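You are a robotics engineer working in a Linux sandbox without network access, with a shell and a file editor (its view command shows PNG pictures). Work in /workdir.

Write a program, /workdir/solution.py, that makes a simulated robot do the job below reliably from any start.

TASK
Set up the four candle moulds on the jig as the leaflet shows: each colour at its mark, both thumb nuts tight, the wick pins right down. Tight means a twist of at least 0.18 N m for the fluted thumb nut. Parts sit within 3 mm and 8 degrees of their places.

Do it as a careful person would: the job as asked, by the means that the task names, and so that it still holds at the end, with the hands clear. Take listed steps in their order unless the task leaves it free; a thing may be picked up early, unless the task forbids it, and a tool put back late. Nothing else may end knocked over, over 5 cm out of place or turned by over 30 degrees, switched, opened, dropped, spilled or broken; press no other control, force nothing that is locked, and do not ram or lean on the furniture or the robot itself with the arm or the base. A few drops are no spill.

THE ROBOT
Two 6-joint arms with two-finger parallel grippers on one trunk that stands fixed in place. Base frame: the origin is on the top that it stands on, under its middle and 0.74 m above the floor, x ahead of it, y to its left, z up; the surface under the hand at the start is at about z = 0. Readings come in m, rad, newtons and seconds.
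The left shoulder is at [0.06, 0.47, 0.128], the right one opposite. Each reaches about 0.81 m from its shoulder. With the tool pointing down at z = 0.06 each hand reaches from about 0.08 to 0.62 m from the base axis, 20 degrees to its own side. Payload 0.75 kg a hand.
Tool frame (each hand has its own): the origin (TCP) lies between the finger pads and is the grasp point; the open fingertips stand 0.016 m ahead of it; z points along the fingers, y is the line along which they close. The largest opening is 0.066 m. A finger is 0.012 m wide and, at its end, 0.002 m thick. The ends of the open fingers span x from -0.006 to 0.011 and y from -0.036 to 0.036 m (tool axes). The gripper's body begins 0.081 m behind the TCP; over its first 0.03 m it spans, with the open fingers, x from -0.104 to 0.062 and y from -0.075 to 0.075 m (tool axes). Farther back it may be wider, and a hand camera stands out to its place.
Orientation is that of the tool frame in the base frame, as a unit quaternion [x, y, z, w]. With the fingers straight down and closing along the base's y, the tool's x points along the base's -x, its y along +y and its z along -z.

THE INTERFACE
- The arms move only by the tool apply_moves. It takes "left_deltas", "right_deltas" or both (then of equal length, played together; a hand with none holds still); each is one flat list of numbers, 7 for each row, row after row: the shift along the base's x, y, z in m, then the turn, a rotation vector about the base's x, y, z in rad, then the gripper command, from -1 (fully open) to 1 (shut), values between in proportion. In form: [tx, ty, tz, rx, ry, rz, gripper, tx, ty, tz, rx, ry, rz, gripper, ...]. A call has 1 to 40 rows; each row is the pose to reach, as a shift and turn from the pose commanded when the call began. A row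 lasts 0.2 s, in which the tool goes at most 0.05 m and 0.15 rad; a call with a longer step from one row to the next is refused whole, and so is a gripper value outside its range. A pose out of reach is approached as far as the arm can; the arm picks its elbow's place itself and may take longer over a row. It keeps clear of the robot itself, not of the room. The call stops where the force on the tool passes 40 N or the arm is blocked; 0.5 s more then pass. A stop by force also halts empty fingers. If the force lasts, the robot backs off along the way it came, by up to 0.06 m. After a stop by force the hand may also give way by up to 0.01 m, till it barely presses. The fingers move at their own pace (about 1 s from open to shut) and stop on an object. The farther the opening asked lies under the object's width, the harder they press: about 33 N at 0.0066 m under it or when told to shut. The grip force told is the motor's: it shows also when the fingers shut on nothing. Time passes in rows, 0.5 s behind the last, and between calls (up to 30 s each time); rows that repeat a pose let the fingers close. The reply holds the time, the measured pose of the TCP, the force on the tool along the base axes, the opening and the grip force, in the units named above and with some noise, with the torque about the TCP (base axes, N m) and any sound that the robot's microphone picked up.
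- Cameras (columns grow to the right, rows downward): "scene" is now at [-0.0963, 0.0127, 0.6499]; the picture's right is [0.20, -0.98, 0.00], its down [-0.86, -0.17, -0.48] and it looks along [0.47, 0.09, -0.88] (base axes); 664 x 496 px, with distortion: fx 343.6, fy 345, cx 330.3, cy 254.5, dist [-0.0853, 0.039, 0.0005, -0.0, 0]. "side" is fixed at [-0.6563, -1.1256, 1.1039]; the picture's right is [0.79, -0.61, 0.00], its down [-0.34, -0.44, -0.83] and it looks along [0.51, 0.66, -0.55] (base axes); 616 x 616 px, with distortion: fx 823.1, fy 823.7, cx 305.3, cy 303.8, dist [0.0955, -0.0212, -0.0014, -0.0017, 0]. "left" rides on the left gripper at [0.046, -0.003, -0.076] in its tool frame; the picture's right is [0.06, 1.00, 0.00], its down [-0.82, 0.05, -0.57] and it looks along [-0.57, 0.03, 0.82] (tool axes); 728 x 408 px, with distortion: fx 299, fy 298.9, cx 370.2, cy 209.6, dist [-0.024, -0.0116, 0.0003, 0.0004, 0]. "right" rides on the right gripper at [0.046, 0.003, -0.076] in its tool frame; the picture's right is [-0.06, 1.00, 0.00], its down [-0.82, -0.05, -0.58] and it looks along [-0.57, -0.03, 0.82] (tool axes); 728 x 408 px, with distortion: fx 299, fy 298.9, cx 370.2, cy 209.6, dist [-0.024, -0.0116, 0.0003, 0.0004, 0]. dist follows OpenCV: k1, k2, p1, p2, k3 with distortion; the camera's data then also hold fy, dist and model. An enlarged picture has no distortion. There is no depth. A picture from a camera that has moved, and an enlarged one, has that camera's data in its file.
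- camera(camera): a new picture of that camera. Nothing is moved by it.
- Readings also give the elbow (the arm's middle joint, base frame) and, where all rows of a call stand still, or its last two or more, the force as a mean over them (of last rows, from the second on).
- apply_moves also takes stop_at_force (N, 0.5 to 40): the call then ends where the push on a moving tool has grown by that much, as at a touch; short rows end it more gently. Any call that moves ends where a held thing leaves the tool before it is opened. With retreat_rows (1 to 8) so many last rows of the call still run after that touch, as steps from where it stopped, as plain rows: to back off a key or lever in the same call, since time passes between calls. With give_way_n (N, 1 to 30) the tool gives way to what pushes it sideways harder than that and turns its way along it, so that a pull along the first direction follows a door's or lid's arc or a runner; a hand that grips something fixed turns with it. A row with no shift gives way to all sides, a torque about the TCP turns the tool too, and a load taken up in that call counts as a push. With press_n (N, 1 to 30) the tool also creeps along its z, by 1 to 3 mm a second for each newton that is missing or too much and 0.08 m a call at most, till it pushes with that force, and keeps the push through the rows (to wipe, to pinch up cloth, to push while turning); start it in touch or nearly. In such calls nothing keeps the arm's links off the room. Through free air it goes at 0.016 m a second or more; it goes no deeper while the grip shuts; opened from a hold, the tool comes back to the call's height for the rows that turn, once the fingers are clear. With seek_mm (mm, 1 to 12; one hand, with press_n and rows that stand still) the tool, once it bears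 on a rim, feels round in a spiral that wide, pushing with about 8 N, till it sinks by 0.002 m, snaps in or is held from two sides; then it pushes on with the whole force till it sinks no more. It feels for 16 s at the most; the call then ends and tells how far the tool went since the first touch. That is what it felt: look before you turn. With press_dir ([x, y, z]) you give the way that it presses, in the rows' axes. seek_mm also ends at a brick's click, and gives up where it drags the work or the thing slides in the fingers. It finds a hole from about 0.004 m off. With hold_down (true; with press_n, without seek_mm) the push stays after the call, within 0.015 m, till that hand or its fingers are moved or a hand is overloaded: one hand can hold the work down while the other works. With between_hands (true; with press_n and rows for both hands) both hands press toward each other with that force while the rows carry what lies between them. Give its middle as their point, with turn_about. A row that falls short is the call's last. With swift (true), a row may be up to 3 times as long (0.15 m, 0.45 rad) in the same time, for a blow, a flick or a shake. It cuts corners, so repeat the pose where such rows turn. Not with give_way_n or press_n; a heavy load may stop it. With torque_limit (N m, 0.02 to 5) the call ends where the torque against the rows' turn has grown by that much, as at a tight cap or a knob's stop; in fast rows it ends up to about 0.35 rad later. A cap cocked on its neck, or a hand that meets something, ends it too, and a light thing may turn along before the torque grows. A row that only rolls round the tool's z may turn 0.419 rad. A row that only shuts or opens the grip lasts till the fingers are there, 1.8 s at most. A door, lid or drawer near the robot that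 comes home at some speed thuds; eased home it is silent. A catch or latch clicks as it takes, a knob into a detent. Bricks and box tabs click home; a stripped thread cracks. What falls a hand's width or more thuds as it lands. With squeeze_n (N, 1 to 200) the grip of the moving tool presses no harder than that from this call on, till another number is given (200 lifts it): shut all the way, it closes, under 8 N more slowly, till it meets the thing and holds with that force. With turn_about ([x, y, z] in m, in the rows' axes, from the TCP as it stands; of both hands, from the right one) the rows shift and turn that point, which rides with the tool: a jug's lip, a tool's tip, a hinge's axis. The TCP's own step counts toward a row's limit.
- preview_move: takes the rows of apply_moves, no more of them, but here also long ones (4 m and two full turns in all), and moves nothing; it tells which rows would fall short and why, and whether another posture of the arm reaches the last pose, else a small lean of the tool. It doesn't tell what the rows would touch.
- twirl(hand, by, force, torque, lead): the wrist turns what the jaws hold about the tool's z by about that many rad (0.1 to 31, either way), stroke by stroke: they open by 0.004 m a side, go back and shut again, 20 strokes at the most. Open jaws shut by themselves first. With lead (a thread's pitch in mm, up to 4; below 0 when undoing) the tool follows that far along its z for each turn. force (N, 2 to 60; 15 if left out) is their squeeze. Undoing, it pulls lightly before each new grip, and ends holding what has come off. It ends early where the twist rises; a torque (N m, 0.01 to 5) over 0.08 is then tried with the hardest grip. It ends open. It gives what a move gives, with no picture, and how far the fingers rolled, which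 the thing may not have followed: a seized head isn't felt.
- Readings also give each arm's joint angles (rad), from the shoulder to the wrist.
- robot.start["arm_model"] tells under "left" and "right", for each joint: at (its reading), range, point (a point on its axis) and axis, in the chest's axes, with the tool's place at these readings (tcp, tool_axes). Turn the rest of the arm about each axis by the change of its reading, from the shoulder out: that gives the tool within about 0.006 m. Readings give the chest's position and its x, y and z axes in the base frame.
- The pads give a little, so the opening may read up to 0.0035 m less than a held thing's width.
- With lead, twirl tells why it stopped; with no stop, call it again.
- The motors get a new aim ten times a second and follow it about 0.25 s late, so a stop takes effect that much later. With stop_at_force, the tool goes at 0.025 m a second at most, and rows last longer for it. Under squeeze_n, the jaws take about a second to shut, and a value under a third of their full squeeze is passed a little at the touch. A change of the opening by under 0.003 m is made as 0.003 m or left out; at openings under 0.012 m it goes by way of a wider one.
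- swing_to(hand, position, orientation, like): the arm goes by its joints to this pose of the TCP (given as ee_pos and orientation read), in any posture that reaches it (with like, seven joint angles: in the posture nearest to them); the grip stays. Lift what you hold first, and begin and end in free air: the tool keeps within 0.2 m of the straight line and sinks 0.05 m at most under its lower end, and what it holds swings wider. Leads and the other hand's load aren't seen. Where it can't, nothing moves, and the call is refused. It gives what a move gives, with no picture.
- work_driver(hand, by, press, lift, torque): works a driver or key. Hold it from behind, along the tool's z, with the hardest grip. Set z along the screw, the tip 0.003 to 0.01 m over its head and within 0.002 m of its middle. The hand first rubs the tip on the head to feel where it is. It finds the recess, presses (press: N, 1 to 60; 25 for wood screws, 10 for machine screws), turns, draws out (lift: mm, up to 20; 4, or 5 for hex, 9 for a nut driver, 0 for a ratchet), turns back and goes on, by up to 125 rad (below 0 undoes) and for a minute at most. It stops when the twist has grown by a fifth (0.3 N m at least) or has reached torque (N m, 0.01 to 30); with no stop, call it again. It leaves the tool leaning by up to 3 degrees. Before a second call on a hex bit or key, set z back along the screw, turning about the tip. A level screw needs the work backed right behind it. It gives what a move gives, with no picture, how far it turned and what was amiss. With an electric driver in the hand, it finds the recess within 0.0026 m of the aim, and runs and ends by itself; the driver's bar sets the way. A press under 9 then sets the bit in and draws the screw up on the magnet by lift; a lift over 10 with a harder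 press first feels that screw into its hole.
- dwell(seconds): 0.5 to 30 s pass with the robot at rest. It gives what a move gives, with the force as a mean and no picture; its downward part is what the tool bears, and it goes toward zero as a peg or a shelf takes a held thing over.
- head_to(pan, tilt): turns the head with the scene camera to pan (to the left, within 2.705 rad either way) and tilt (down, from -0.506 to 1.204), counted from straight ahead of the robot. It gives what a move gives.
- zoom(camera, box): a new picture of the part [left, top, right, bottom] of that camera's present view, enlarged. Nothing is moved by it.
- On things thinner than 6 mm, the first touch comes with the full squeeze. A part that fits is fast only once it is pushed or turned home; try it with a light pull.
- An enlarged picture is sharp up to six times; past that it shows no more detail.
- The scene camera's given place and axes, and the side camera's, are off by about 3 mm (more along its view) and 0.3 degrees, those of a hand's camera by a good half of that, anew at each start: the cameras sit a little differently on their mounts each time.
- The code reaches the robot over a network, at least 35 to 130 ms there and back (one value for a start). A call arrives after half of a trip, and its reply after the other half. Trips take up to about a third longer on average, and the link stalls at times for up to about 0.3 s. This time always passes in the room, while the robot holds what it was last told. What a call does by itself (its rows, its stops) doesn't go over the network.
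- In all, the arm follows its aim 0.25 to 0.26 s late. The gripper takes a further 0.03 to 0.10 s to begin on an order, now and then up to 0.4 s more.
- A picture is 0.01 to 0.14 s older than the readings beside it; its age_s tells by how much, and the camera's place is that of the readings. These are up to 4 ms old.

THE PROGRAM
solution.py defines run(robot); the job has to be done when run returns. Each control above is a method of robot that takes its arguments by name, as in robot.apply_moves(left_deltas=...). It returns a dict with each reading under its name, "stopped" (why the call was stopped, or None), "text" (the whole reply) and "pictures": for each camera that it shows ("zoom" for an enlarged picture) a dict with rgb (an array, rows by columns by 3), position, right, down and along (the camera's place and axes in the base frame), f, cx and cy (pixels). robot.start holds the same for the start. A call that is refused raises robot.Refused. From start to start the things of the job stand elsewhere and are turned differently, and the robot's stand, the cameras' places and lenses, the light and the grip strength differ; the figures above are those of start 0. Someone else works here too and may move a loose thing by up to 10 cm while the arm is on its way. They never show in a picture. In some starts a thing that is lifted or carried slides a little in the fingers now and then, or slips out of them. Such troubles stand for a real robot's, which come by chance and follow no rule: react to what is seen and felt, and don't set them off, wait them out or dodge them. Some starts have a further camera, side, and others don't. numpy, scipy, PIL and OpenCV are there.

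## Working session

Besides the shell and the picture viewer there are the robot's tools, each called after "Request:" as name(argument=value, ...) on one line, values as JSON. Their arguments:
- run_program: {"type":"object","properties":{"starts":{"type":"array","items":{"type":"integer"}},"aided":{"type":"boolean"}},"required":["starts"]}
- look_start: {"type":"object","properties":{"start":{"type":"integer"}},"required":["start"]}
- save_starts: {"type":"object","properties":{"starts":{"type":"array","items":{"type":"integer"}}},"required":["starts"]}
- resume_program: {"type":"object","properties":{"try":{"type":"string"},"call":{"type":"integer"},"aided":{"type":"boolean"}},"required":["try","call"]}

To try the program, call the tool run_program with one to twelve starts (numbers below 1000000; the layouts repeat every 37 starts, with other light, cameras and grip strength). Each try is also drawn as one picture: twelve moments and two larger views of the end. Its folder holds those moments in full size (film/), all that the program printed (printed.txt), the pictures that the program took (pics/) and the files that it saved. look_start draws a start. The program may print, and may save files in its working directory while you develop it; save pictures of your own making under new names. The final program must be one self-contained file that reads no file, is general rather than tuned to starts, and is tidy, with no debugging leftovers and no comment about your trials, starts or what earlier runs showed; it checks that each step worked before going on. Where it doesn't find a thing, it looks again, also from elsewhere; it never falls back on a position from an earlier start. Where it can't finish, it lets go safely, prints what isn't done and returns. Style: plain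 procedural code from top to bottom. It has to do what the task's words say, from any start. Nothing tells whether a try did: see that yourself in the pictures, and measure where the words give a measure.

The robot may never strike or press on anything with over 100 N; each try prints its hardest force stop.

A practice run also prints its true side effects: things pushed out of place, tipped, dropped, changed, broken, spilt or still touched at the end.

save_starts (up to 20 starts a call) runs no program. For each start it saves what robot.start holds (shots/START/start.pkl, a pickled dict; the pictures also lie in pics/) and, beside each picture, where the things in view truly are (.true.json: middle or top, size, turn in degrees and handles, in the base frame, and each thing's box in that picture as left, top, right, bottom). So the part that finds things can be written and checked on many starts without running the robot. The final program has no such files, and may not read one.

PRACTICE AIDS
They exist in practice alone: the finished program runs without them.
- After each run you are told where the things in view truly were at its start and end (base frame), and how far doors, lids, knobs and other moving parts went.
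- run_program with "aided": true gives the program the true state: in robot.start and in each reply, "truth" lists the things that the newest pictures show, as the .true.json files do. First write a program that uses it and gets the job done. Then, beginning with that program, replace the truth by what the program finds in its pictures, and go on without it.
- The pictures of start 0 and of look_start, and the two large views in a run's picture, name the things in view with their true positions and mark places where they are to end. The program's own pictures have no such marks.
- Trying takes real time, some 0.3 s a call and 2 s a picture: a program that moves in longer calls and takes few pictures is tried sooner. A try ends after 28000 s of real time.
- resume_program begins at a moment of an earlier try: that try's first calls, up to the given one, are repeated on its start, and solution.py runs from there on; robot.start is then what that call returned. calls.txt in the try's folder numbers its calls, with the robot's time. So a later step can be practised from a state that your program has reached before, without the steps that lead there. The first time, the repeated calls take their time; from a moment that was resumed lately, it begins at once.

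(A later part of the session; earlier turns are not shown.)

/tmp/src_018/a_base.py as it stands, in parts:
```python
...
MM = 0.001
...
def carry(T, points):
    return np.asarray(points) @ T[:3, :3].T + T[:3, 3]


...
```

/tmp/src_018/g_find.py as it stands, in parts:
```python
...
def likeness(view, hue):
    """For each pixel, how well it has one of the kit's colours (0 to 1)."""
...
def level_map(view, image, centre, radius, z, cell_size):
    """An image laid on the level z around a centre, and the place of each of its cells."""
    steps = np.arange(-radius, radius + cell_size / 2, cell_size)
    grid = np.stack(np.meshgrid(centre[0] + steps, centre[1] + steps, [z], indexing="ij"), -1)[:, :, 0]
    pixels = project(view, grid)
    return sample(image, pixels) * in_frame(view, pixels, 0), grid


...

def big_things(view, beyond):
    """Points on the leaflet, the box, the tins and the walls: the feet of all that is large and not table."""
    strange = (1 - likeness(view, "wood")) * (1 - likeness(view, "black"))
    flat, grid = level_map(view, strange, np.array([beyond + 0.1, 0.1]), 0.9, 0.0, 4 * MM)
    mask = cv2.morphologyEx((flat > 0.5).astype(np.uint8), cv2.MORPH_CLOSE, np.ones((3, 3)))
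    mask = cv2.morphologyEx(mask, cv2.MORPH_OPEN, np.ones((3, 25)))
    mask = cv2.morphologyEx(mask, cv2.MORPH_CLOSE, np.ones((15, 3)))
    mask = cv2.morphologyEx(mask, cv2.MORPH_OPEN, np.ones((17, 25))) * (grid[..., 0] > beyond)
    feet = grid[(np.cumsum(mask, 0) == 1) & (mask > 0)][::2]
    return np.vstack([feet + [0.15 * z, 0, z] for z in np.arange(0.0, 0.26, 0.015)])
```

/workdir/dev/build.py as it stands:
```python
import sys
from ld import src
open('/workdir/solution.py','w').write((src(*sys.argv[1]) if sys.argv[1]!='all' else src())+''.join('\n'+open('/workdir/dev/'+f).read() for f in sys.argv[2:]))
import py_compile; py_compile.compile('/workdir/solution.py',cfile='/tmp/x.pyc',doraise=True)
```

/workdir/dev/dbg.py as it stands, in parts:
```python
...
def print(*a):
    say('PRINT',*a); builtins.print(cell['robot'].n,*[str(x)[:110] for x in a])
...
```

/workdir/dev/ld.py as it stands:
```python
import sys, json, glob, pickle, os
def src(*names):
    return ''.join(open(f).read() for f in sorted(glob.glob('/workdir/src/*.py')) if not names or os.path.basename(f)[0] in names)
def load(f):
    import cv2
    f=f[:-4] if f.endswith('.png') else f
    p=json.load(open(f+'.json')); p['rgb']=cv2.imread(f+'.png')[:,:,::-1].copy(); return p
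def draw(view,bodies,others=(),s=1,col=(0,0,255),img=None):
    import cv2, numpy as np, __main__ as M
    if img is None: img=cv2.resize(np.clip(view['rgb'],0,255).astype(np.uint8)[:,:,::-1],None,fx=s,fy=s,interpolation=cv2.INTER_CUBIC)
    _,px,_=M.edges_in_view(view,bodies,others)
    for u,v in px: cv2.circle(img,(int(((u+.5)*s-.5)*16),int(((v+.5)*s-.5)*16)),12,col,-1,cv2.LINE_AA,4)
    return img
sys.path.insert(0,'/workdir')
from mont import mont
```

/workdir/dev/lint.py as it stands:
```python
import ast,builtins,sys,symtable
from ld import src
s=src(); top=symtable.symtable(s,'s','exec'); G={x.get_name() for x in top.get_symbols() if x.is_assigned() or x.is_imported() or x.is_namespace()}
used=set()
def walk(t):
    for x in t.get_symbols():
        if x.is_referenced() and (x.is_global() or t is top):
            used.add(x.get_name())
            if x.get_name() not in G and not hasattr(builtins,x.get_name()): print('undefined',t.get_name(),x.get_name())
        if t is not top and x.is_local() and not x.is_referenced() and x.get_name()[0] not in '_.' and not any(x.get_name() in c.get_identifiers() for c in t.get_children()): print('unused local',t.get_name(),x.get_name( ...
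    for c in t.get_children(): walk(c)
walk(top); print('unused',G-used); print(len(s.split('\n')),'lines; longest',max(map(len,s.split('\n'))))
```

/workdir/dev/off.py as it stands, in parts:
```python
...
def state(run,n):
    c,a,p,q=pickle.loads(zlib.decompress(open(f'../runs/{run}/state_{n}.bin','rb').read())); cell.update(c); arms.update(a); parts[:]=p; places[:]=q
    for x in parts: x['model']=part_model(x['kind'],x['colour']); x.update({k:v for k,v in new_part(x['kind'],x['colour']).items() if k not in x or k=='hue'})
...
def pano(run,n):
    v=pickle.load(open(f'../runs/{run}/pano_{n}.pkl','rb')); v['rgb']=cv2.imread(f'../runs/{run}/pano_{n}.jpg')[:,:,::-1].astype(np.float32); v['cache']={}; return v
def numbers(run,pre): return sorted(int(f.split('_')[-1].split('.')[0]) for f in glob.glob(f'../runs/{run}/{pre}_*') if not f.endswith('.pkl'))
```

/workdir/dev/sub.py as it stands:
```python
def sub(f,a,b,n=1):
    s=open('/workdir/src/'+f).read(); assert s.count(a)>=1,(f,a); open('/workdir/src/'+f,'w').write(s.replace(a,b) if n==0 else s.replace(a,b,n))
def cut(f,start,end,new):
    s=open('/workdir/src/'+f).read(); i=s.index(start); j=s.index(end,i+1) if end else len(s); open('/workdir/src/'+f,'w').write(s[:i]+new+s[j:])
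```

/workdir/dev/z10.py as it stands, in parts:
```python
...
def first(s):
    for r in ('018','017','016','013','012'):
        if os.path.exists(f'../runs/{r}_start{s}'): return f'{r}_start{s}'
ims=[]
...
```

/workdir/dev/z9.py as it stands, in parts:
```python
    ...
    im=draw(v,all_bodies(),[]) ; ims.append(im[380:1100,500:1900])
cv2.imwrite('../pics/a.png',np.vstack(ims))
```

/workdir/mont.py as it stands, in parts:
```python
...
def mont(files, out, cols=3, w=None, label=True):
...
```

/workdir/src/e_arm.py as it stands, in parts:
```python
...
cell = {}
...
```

```bash
cd /workdir/dev; cat > z12.py <<'E'
exec(open("off.py").read())
def first(s):
    for r in ('018','017','016','013','012'):
        if os.path.exists(f'../runs/{r}_start{s}'): return f'{r}_start{s}'
def big2(view, beyond):
    strange = (1 - likeness(view, "wood")) * (1 - likeness(view, "black"))
    flat, grid = level_map(view, strange, np.array([beyond + 0.1, 0.1]), 0.9, 0.0, 4 * MM)
    mask = cv2.morphologyEx((flat > 0.5).astype(np.uint8), cv2.MORPH_CLOSE, np.ones((3, 3)))
    m0=mask.copy()
    mask = cv2.morphologyEx(mask, cv2.MORPH_OPEN, np.ones((3, 39)))
    mask = cv2.morphologyEx(mask, cv2.MORPH_CLOSE, np.ones((15, 3)))
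    mask = cv2.morphologyEx(mask, cv2.MORPH_OPEN, np.ones((17, 25))) * (grid[..., 0] > beyond)
    return grid[(np.cumsum(mask, 0) == 1) & (mask > 0)][::2],m0,grid
ims=[]
for s in range(20):
    run=first(s); cell.clear(); state(run,numbers(run,'state')[0]); v=pano(run,numbers(run,'pano')[0])
    b=cell['jig'][0,3]+0.12; old=big_things(v,b); old=old[old[:,2]==0]; new,m0,grid=big2(v,b)
    im=np.dstack([m0*110]*3).astype(np.uint8)
    for P,c,d in ((old,(0,0,255),0),(new,(0,255,0),1)):
        for p in P: i,j=np.rint((p[:2]-grid[0,0,:2])/0.004).astype(int); im[i-d:i+1-d,j:j+2]=c
    im=np.ascontiguousarray(im[150:330,20:400][::-1,::-1]); cv2.putText(im,str(s),(3,170),0,0.6,(255,255,0),2); ims.append(im)
    y=cell['jig'][1,3]; sel=abs(new[:,1]-y)<0.12
    mx=max(carry(p['pose'],p['model']['points'])[:,0].max() for p in parts if p['pose'] is not None and abs(p['pose'][1,3]-y)<0.2)
    print(s,'leaflet-jig %.3f %.3f'%(new[sel,0].min()-cell['jig'][0,3],new[sel,0].max()-cell['jig'][0,3]),'farthest part %.3f'%(mx-cell['jig'][0,3]))
mont(ims,'../pics/a.png',4,480)
E
python3 z12.py && echo ok
```

```text
0 leaflet-jig 0.256 0.260 farthest part 0.215
1 leaflet-jig 0.276 0.280 farthest part 0.232
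2 leaflet-jig 0.284 0.284 farthest part 0.209
3 leaflet-jig 0.284 0.284 farthest part 0.243
4 leaflet-jig 0.268 0.272 farthest part 0.217
5 leaflet-jig 0.248 0.260 farthest part 0.190
6 leaflet-jig 0.276 0.284 farthest part 0.220
7 leaflet-jig 0.272 0.280 farthest part 0.239
8 leaflet-jig 0.276 0.284 farthest part 0.248
9 leaflet-jig 0.276 0.284 farthest part 0.238
10 leaflet-jig 0.280 0.288 farthest part 0.245
11 leaflet-jig 0.276 0.284 farthest part 0.246
12 leaflet-jig 0.276 0.284 farthest part 0.256
13 leaflet-jig 0.284 0.284 farthest part 0.229
14 leaflet-jig 0.272 0.276 farthest part 0.234
15 leaflet-jig 0.276 0.288 farthest part 0.251
16 leaflet-jig 0.276 0.280 farthest part 0.168
17 leaflet-jig 0.272 0.276 farthest part 0.242
18 leaflet-jig 0.276 0.284 farthest part 0.235
19 leaflet-jig 0.276 0.284 farthest part 0.221
ok
```

View /workdir/pics/a.png

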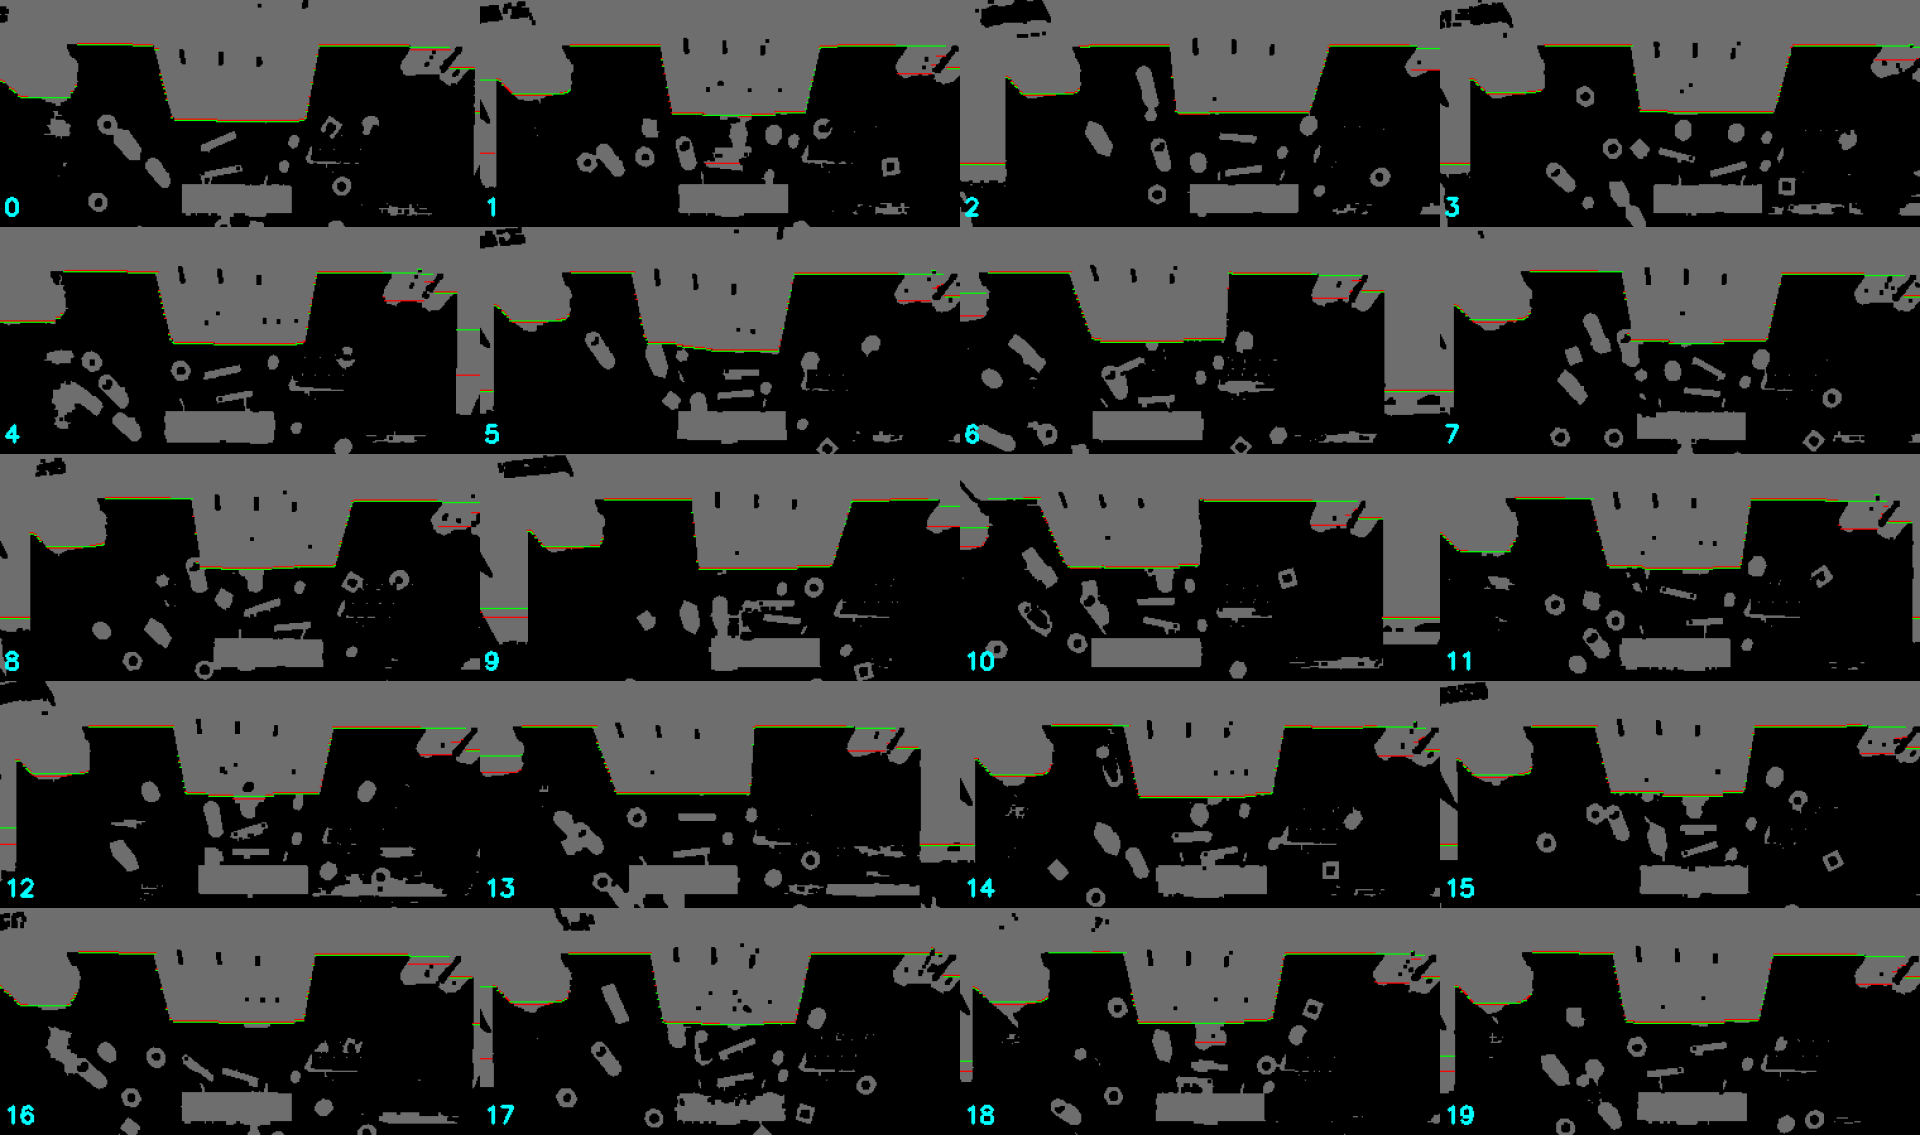

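```bash
cd /workdir/dev; python3 - <<'E'
from sub import *
cut('g_find.py','def big_things',None,'''def largest_patch(mask):
    labels = cv2.connectedComponents(mask.astype(np.uint8), connectivity=4)[1]
    return labels == np.bincount(labels[labels > 0], minlength=1).argmax()


def big_things(view, beyond):
    """Points on the leaflet, the box, the tins and the wall: the feet of all that is large and not table."""
    strange = (1 - likeness(view, "wood")) * (1 - likeness(view, "black"))
    flat, grid = level_map(view, strange, np.array([beyond + 0.1, 0.1]), 0.9, 0.0, 4 * MM)
    table = largest_patch(cv2.morphologyEx((flat < 0.5).astype(np.uint8), cv2.MORPH_OPEN, np.ones((3, 3))))
    mask = largest_patch(cv2.morphologyEx((~table).astype(np.uint8), cv2.MORPH_OPEN, np.ones((23, 23))) * (grid[..., 0] > beyond))
    feet = grid[(np.cumsum(mask, 0) == 1) & mask][::2]
    return np.vstack([feet + [0.15 * z, 0, z] for z in np.arange(0.0, 0.26, 0.015)])


''')
s=open('z12.py').read().replace("old=big_things(v,b); old=old[old[:,2]==0]; new,m0,grid=big2(v,b)","old,m0,grid=big2(v,b); new=big_things(v,b); new=new[new[:,2]==0]")
open('z12.py','w').write(s)
E
python3 z12.py | awk '{printf "%s %s %s | ",$1,$3,$4}' && echo ok
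```

```text
0 0.256 0.260 | 1 0.268 0.280 | 2 0.276 0.284 | 3 0.284 0.284 | 4 0.268 0.272 | 5 0.244 0.256 | 6 0.276 0.284 | 7 0.268 0.280 | 8 0.276 0.284 | 9 0.276 0.284 | 10 0.268 0.288 | 11 0.276 0.284 | 12 0.256 0.284 | 13 0.284 0.284 | 14 0.268 0.276 | 15 0.276 0.288 | 16 0.276 0.280 | 17 0.268 0.276 | 18 0.264 0.284 | 19 0.276 0.284 | ok
```

View /workdir/pics/a.png

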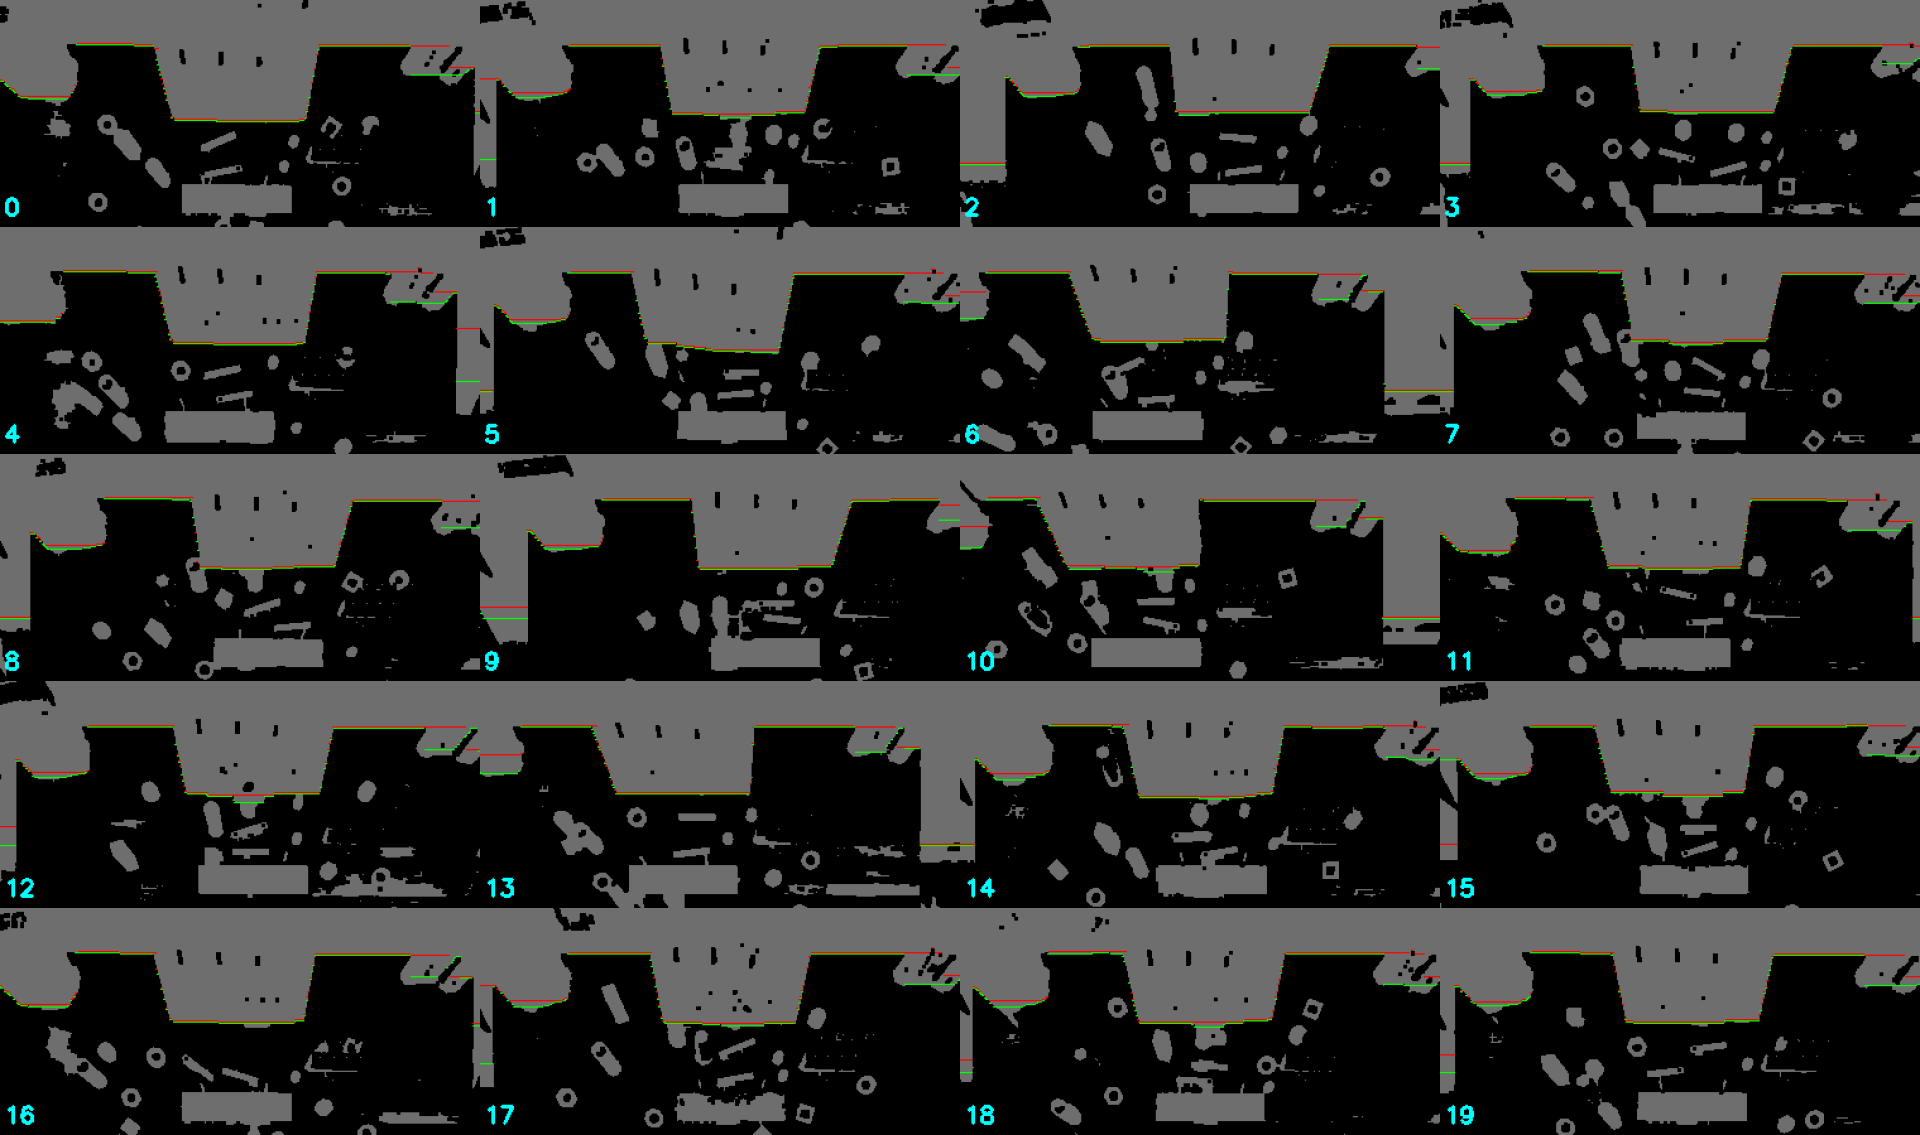

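```bash
cd /workdir/dev; python3 lint.py; python3 build.py all rec.py dbg.py; wc -l ../solution.py ../src/*; cat dbg.py; cat rec.py
```

```text
unused local add_model moved
unused local pixel_rates normals
unused local pixel_rates here
unused local fit_edges others
unused local fit_edges moved
unused local send grip
unused local send start
unused local along_line hand
unused local along_line roll
unused local hand_model ys
unused local hand_model zs
unused local colour_match eye
unused local turned_stances stance
unused local big_things feet
unused local loose_parts held
unused local all_bodies but
unused local near point
unused local near radius
unused local sightings view
unused local sightings others
unused local recognise view
unused local recognise odd
unused local recognise bodies
unused local pins_in rack
unused local find_rack pin
unused local styles_for tilts
unused local styles_for cants
unused local obstacles ring
unused local fingertips opening
unused local standing_stopovers yaws
unused local leaning_stopovers point
unused local leaning_stopovers yaw
unused local lookalike_bodies part
unused local all_turns yaw_step
unused local all_turns spins
unused local fit_anyhow hue
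unused local fit_anyhow slack
unused local fit_anyhow grain
unused {'run'}
2241 lines; longest 143
  2374 ../solution.py
    93 ../src/a_base.py
    84 ../src/b_model.py
    75 ../src/c_parts.py
   193 ../src/d_fit.py
   270 ../src/e_arm.py
   107 ../src/f_hand.py
   239 ../src/g_find.py
   219 ../src/h_survey.py
   252 ../src/i_plan.py
   469 ../src/j_steps.py
   170 ../src/k_hunt.py
    69 ../src/l_main.py
  4614 total
import base64, zlib
OUT=open('out.txt','w')
def say(*a):
    OUT.write('%3d %5.0f '%(cell['robot'].n,cell['robot'].t)+' '.join(str(x).replace('\n','') if not isinstance(x,float) else '%.2f'%x for x in a)+'\n'); OUT.flush()
FITS=[]; SH=[]
_fit_edges=fit_edges
def fit_edges(*a,**k):
    r=_fit_edges(*a,**k); SH.append(float(r[1])); return r
def watch(name,show):
    fn=globals()[name]
    def g(*a,**k):
        ctx={h:(tool_pose(h),arms[h].get('grip')) for h in HANDS}; ctx['i']=len(SH)
        try: r=fn(*a,**k)
        except Exception as e:
            say(name,'raised',repr(e)[:200]); raise
        try: say(name,*show(r,ctx,*a,**k))
        except Exception as e: say(name,'show failed',repr(e))
        return r
    globals()[name]=g
def shares(ctx): return '%.2f/%d'%(max(SH[ctx['i']:]+[0]),len(SH)-ctx['i'])
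def keep(tag,hand,view,bodies,others):
    FITS.append(dict(tag=tag,n=cell['robot'].n,hand=hand,pose=view['pose'].copy(),bodies=[(name_of(m),p) for m,p in bodies],others=[(name_of(m),p) for m,p in others],width=arms[hand]['width']))
def name_of(m):
    if m is JIG: return ('jig',None)
    if m is RACK: return ('rack',None)
    for p in parts:
        if p['model'] is m: return (p['kind'],p['colour'])
    return ('hand',None)
def s_glide(r,ctx,hand,goal,*a,**k):
    L=cell['robot'].last
    return hand,'moved',gap(tool_pose(hand),ctx[hand][0])[:3]*1000,'off',gap(tool_pose(hand),goal)*U,'F',L[hand+'_contact_force'],'w',arms[hand]['width']*1000
def s_bear(r,ctx,hand,view,bodies,others):
    keep('bear',hand,view,bodies,others+[hand_body(hand)]); return hand,float(r),gap(tool_pose(hand),ctx[hand][0])*U
def s_meas(r,ctx,hand,view,part,guess,doubt,least):
    keep('meas',hand,view,[body_of(part)],[hand_body(hand)]); return hand,part['name'],shares(ctx),'arm',gap(tool_pose(hand),ctx[hand][0])*U,'part',part['pose'][:3,3]*1000,float(yaw_of(part['pose'])/DEG),float(lean_of(part['pose'])/DEG)
def s_held(r,ctx,hand,view):
    a=arms[hand]; keep('held',hand,dict(view,pose=a['eye']),[(a['holds']['model'],a['grip'])],[hand_body(hand,np.eye(4))])
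    return hand,shares(ctx),'change',gap(a['grip'],ctx[hand][1])*U,'foot',a['grip'][:3,3]*1000,'axis',a['grip'][:3,2]*57.3
def s_ahead(r,ctx,hand):
    T=held_pose(hand); P=min(places,key=lambda p:length(p['pose'][:2,3]-T[:2,3])+(p['kind']!=arms[hand]['holds']['kind']))
    return P['name'],'held off',gap(T,like(arms[hand]['holds'],P['pose'],T))*U
def s_nut(r,ctx,hand,part,place):
    return shares(ctx),(part['pose'][:3,3]-place['pose'][:3,3])*1000,'yaw',float(wrap(yaw_of(part['pose']),30*DEG)/DEG),'lean',float(lean_of(part['pose'])/DEG)
def s_send(hand):
    a=arms[hand]; L=cell['robot'].last
    return hand,'q5',float(a['q'][5]),'lag',float((a['command'][5]-a['q'][5])*100),'twist',float(a['twist']),'F',L[hand+'_contact_force'],'w',a['width']*1000,'N',a['squeeze'],L.get('heard') or ''
watch('glide',s_glide); watch('take_bearings',s_bear); watch('measure',s_meas); watch('check_held',s_held); watch('look_ahead',s_ahead); watch('find_nut',s_nut)
watch('travel',lambda r,ctx,hand,goal,h:(hand,goal[:3,3]*1000,'off',gap(tool_pose(hand),goal)*U,'q',arms[hand]['q']))
watch('set_fingers',lambda r,ctx,hand,o,**k:(hand,float(o*1000),'w',arms[hand]['width']*1000,'N',arms[hand]['squeeze'],'moved',gap(tool_pose(hand),ctx[hand][0])*U))
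watch('find_fingers',lambda r,ctx,hand,v:(hand,r)); watch('regain_command',lambda r,ctx,hand:(hand,arms[hand]['in step'],gap(tool_pose(hand),ctx[hand][0])*U))
watch('spin_nut',lambda r,ctx,hand,step:(r,step,*s_send(hand),'moved',gap(tool_pose(hand),ctx[hand][0])[:3]*1000))
watch('tighten_nut',lambda r,ctx,hand:(float(r),'moved',gap(tool_pose(hand),ctx[hand][0])*U))
watch('bring_over',lambda r,ctx,hand,pose,h:(float(r['cost']),'tool',r['tool'][:3,3]*1000,'tilt',float(-np.arcsin(r['tool'][2,0])/DEG),'head',float(heading_of(r['tool'])/DEG),'q',arms[hand]['q']))
watch('sits',lambda r,ctx,*a:(r,)); watch('press_seal',lambda r,ctx,*a:(r,)); watch('enter',lambda r,ctx,*a:(r,)); watch('push_home',lambda r,ctx,*a:(r,))
watch('survey',lambda r,ctx:('missing',[p['name'] for p in loose_parts() if p['pose'] is None]))
def desc(part,T): return (None,) if T is None else (middle_of(part['model'],T)*1000,'lean',float(lean_of(T)/DEG),'low',float(lowest_of(part,T)*1000))
def s_any(r,ctx,part,views,point):
    pickle.dump(dict(index=[p is part for p in parts].index(True),kind=part['kind'],colour=part['colour'],point=point,res=r,views=[dict({k:x for k,x in v.items() if k not in('rgb','cache')},jpg=cv2.imencode('.jpg',v['rgb'][:,:,::-1].astype(np.uint8),[cv2.IMWRITE_JPEG_QUALITY,95])[1]) for v in views]),open('any_%d.pkl'%cell['robot'].n,'wb')); save_state()
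    return part['name'],float(r[0]),'point',point*1000,*desc(part,r[1])
watch('fit_anyhow',s_any); watch('examine',lambda r,ctx,part,eye,point:(part['name'],point*1000,*desc(part,r)))
watch('look_down_on',lambda r,ctx,point,eyes,*a:(point*1000,None if r is None else (r['hand'],r['pose'][:3,3]*1000)))
watch('hunt',lambda r,ctx,part:(part['name'],bool(part['seat']),*desc(part,part['pose'])))
watch('fit_held',lambda r,ctx,hand,views,*a:(len(views),r,shares(ctx),gap(arms[hand]['grip'],ctx[hand][1])*U))
_close_up=close_up
def close_up(camera,view,point,radius):
    v=_close_up(camera,view,point,radius); v['n']=cell['robot'].n; return v
DROP=[None]; _drive=drive; _travel=travel; INTRAVEL=[False]
def travel(hand,*a):
    INTRAVEL[0]=True
    try: _travel(hand,*a)
    finally: INTRAVEL[0]=False
def drive(hand,path,*a,**k):
    if DROP[0] is not None and INTRAVEL[0] and arms[hand]['holds'] and len(path)>6:
        z=np.array([tool_pose(hand,q)[2,3] for q in path]); i0=int(np.argmax(z>min(0.17,z.max()-0.005))); i=i0+int(DROP[0]*(len(path)-1-i0)); DROP[0]=None
        _drive(hand,path[:i+1]); arms[hand]['opening']=min(arms[hand]['width']+0.015,0.066); part=arms[hand]['holds']; arms[hand]['holds']=None
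        _drive(hand,path[i:i+3]); part['last seen']=tool_pose(hand)[:3,3]; say('DROPPED',part['name'],part['last seen']*1000,cell['robot'].last.get('heard'))
        raise Trouble('injected drop of the '+part['name'])
    _drive(hand,path,*a,**k)
_send=send
def send(hand,commands,*a,**k):
    try: _send(hand,commands,*a,**k)
    finally:
        L=cell['robot'].last
        if L.get('heard'): say('HEARD',L['heard'])
        if cell['robot'].t>LIMIT[0]: LIMIT[0]+=1e9; raise TimeoutError('dev limit')
    if len(commands)==3 and commands[0] is commands[1]: say('  step',*s_send(hand))
LIMIT=[2100]
def save_state():
    c={k:v for k,v in cell.items() if k not in('robot','plain','overview')}
    c['plain']=dict(cell['plain'],rgb=np.zeros((cell['plain']['rgb'].shape),np.uint8),cache={})
    open('state_%d.bin'%cell['robot'].n,'wb').write(zlib.compress(pickle.dumps((c,arms,parts,places)),6))
def load_state(b):
    c,a,p,q=pickle.loads(zlib.decompress(base64.b64decode(b))); cell.update(c); arms.update(a); parts[:]=p; places[:]=q
    for x in parts: x['model']=part_model(x['kind'],x['colour']); x.setdefault('mishaps',0)
_carry_out=carry_out
def carry_out(move):
    save_state(); T=move['take']['tool']
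    say('=====',move['part']['name'],'->',move['to'].get('name','table'),move['hand'],float(move['cost']),'tilt',float(-np.arcsin(T[2,0])/DEG),'cant',float(np.arcsin(T[2,1])/DEG),'head',float(heading_of(T)/DEG),move['take']['opening']*1000,'at',move['part']['pose'][:3,3]*1000,'to',move['to']['pose'][:3,3]*1000)
    _carry_out(move)
_free_hands=free_hands
def free_hands():
    say('TROUBLE',repr(sys.exc_info()[1])[:200]); save_state(); _free_hands()
_check_seats=check_seats
def check_seats(view):
    save_state(); v=view; cv2.imwrite('pano_%d.jpg'%cell['robot'].n,np.clip(v['rgb'][:,:,::-1],0,255).astype(np.uint8),[cv2.IMWRITE_JPEG_QUALITY,95])
    pickle.dump({k:x for k,x in v.items() if k not in('rgb','cache')},open('pano_%d.pkl'%cell['robot'].n,'wb'))
    _check_seats(view)
import sys, builtins
def print(*a):
    say('PRINT',*a); builtins.print(cell['robot'].n,*[str(x)[:110] for x in a])
def finish():
    pickle.dump(LOG,open('log.pkl','wb')); pickle.dump(FITS,open('fits.pkl','wb'))
    if 'plain' in cell: save_state()
_run=run
def run(robot):
    robot=cell['robot']=Rec(robot)
    try: body(robot)
    except Exception as e: OUT.write(traceback.format_exc()); OUT.flush(); print(repr(e)[:150])
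    builtins.print('t',round(robot.t)); finish()
def body(robot): _run(robot)
import pickle, time, traceback
np.set_printoptions(precision=2, suppress=True, linewidth=200)
LOG=[]; U=np.r_[[1000]*3,[57.3]*3]
class Rec:
    def __init__(s,r): s.r=r; s.start=r.start; s.Refused=r.Refused; s.n=0; s.t=0
    def __getattr__(s,name):
        def f(**k):
            s.n+=1; r=getattr(s.r,name)(**k); s.t=r.get('t',s.t)
            d={a:b for a,b in r.items() if a!='pictures'}; d.update(call=name,args=k,n=s.n); LOG.append(d); s.last=r
            return r
        return f
def finish(): pickle.dump(LOG,open('log.pkl','wb'))
```

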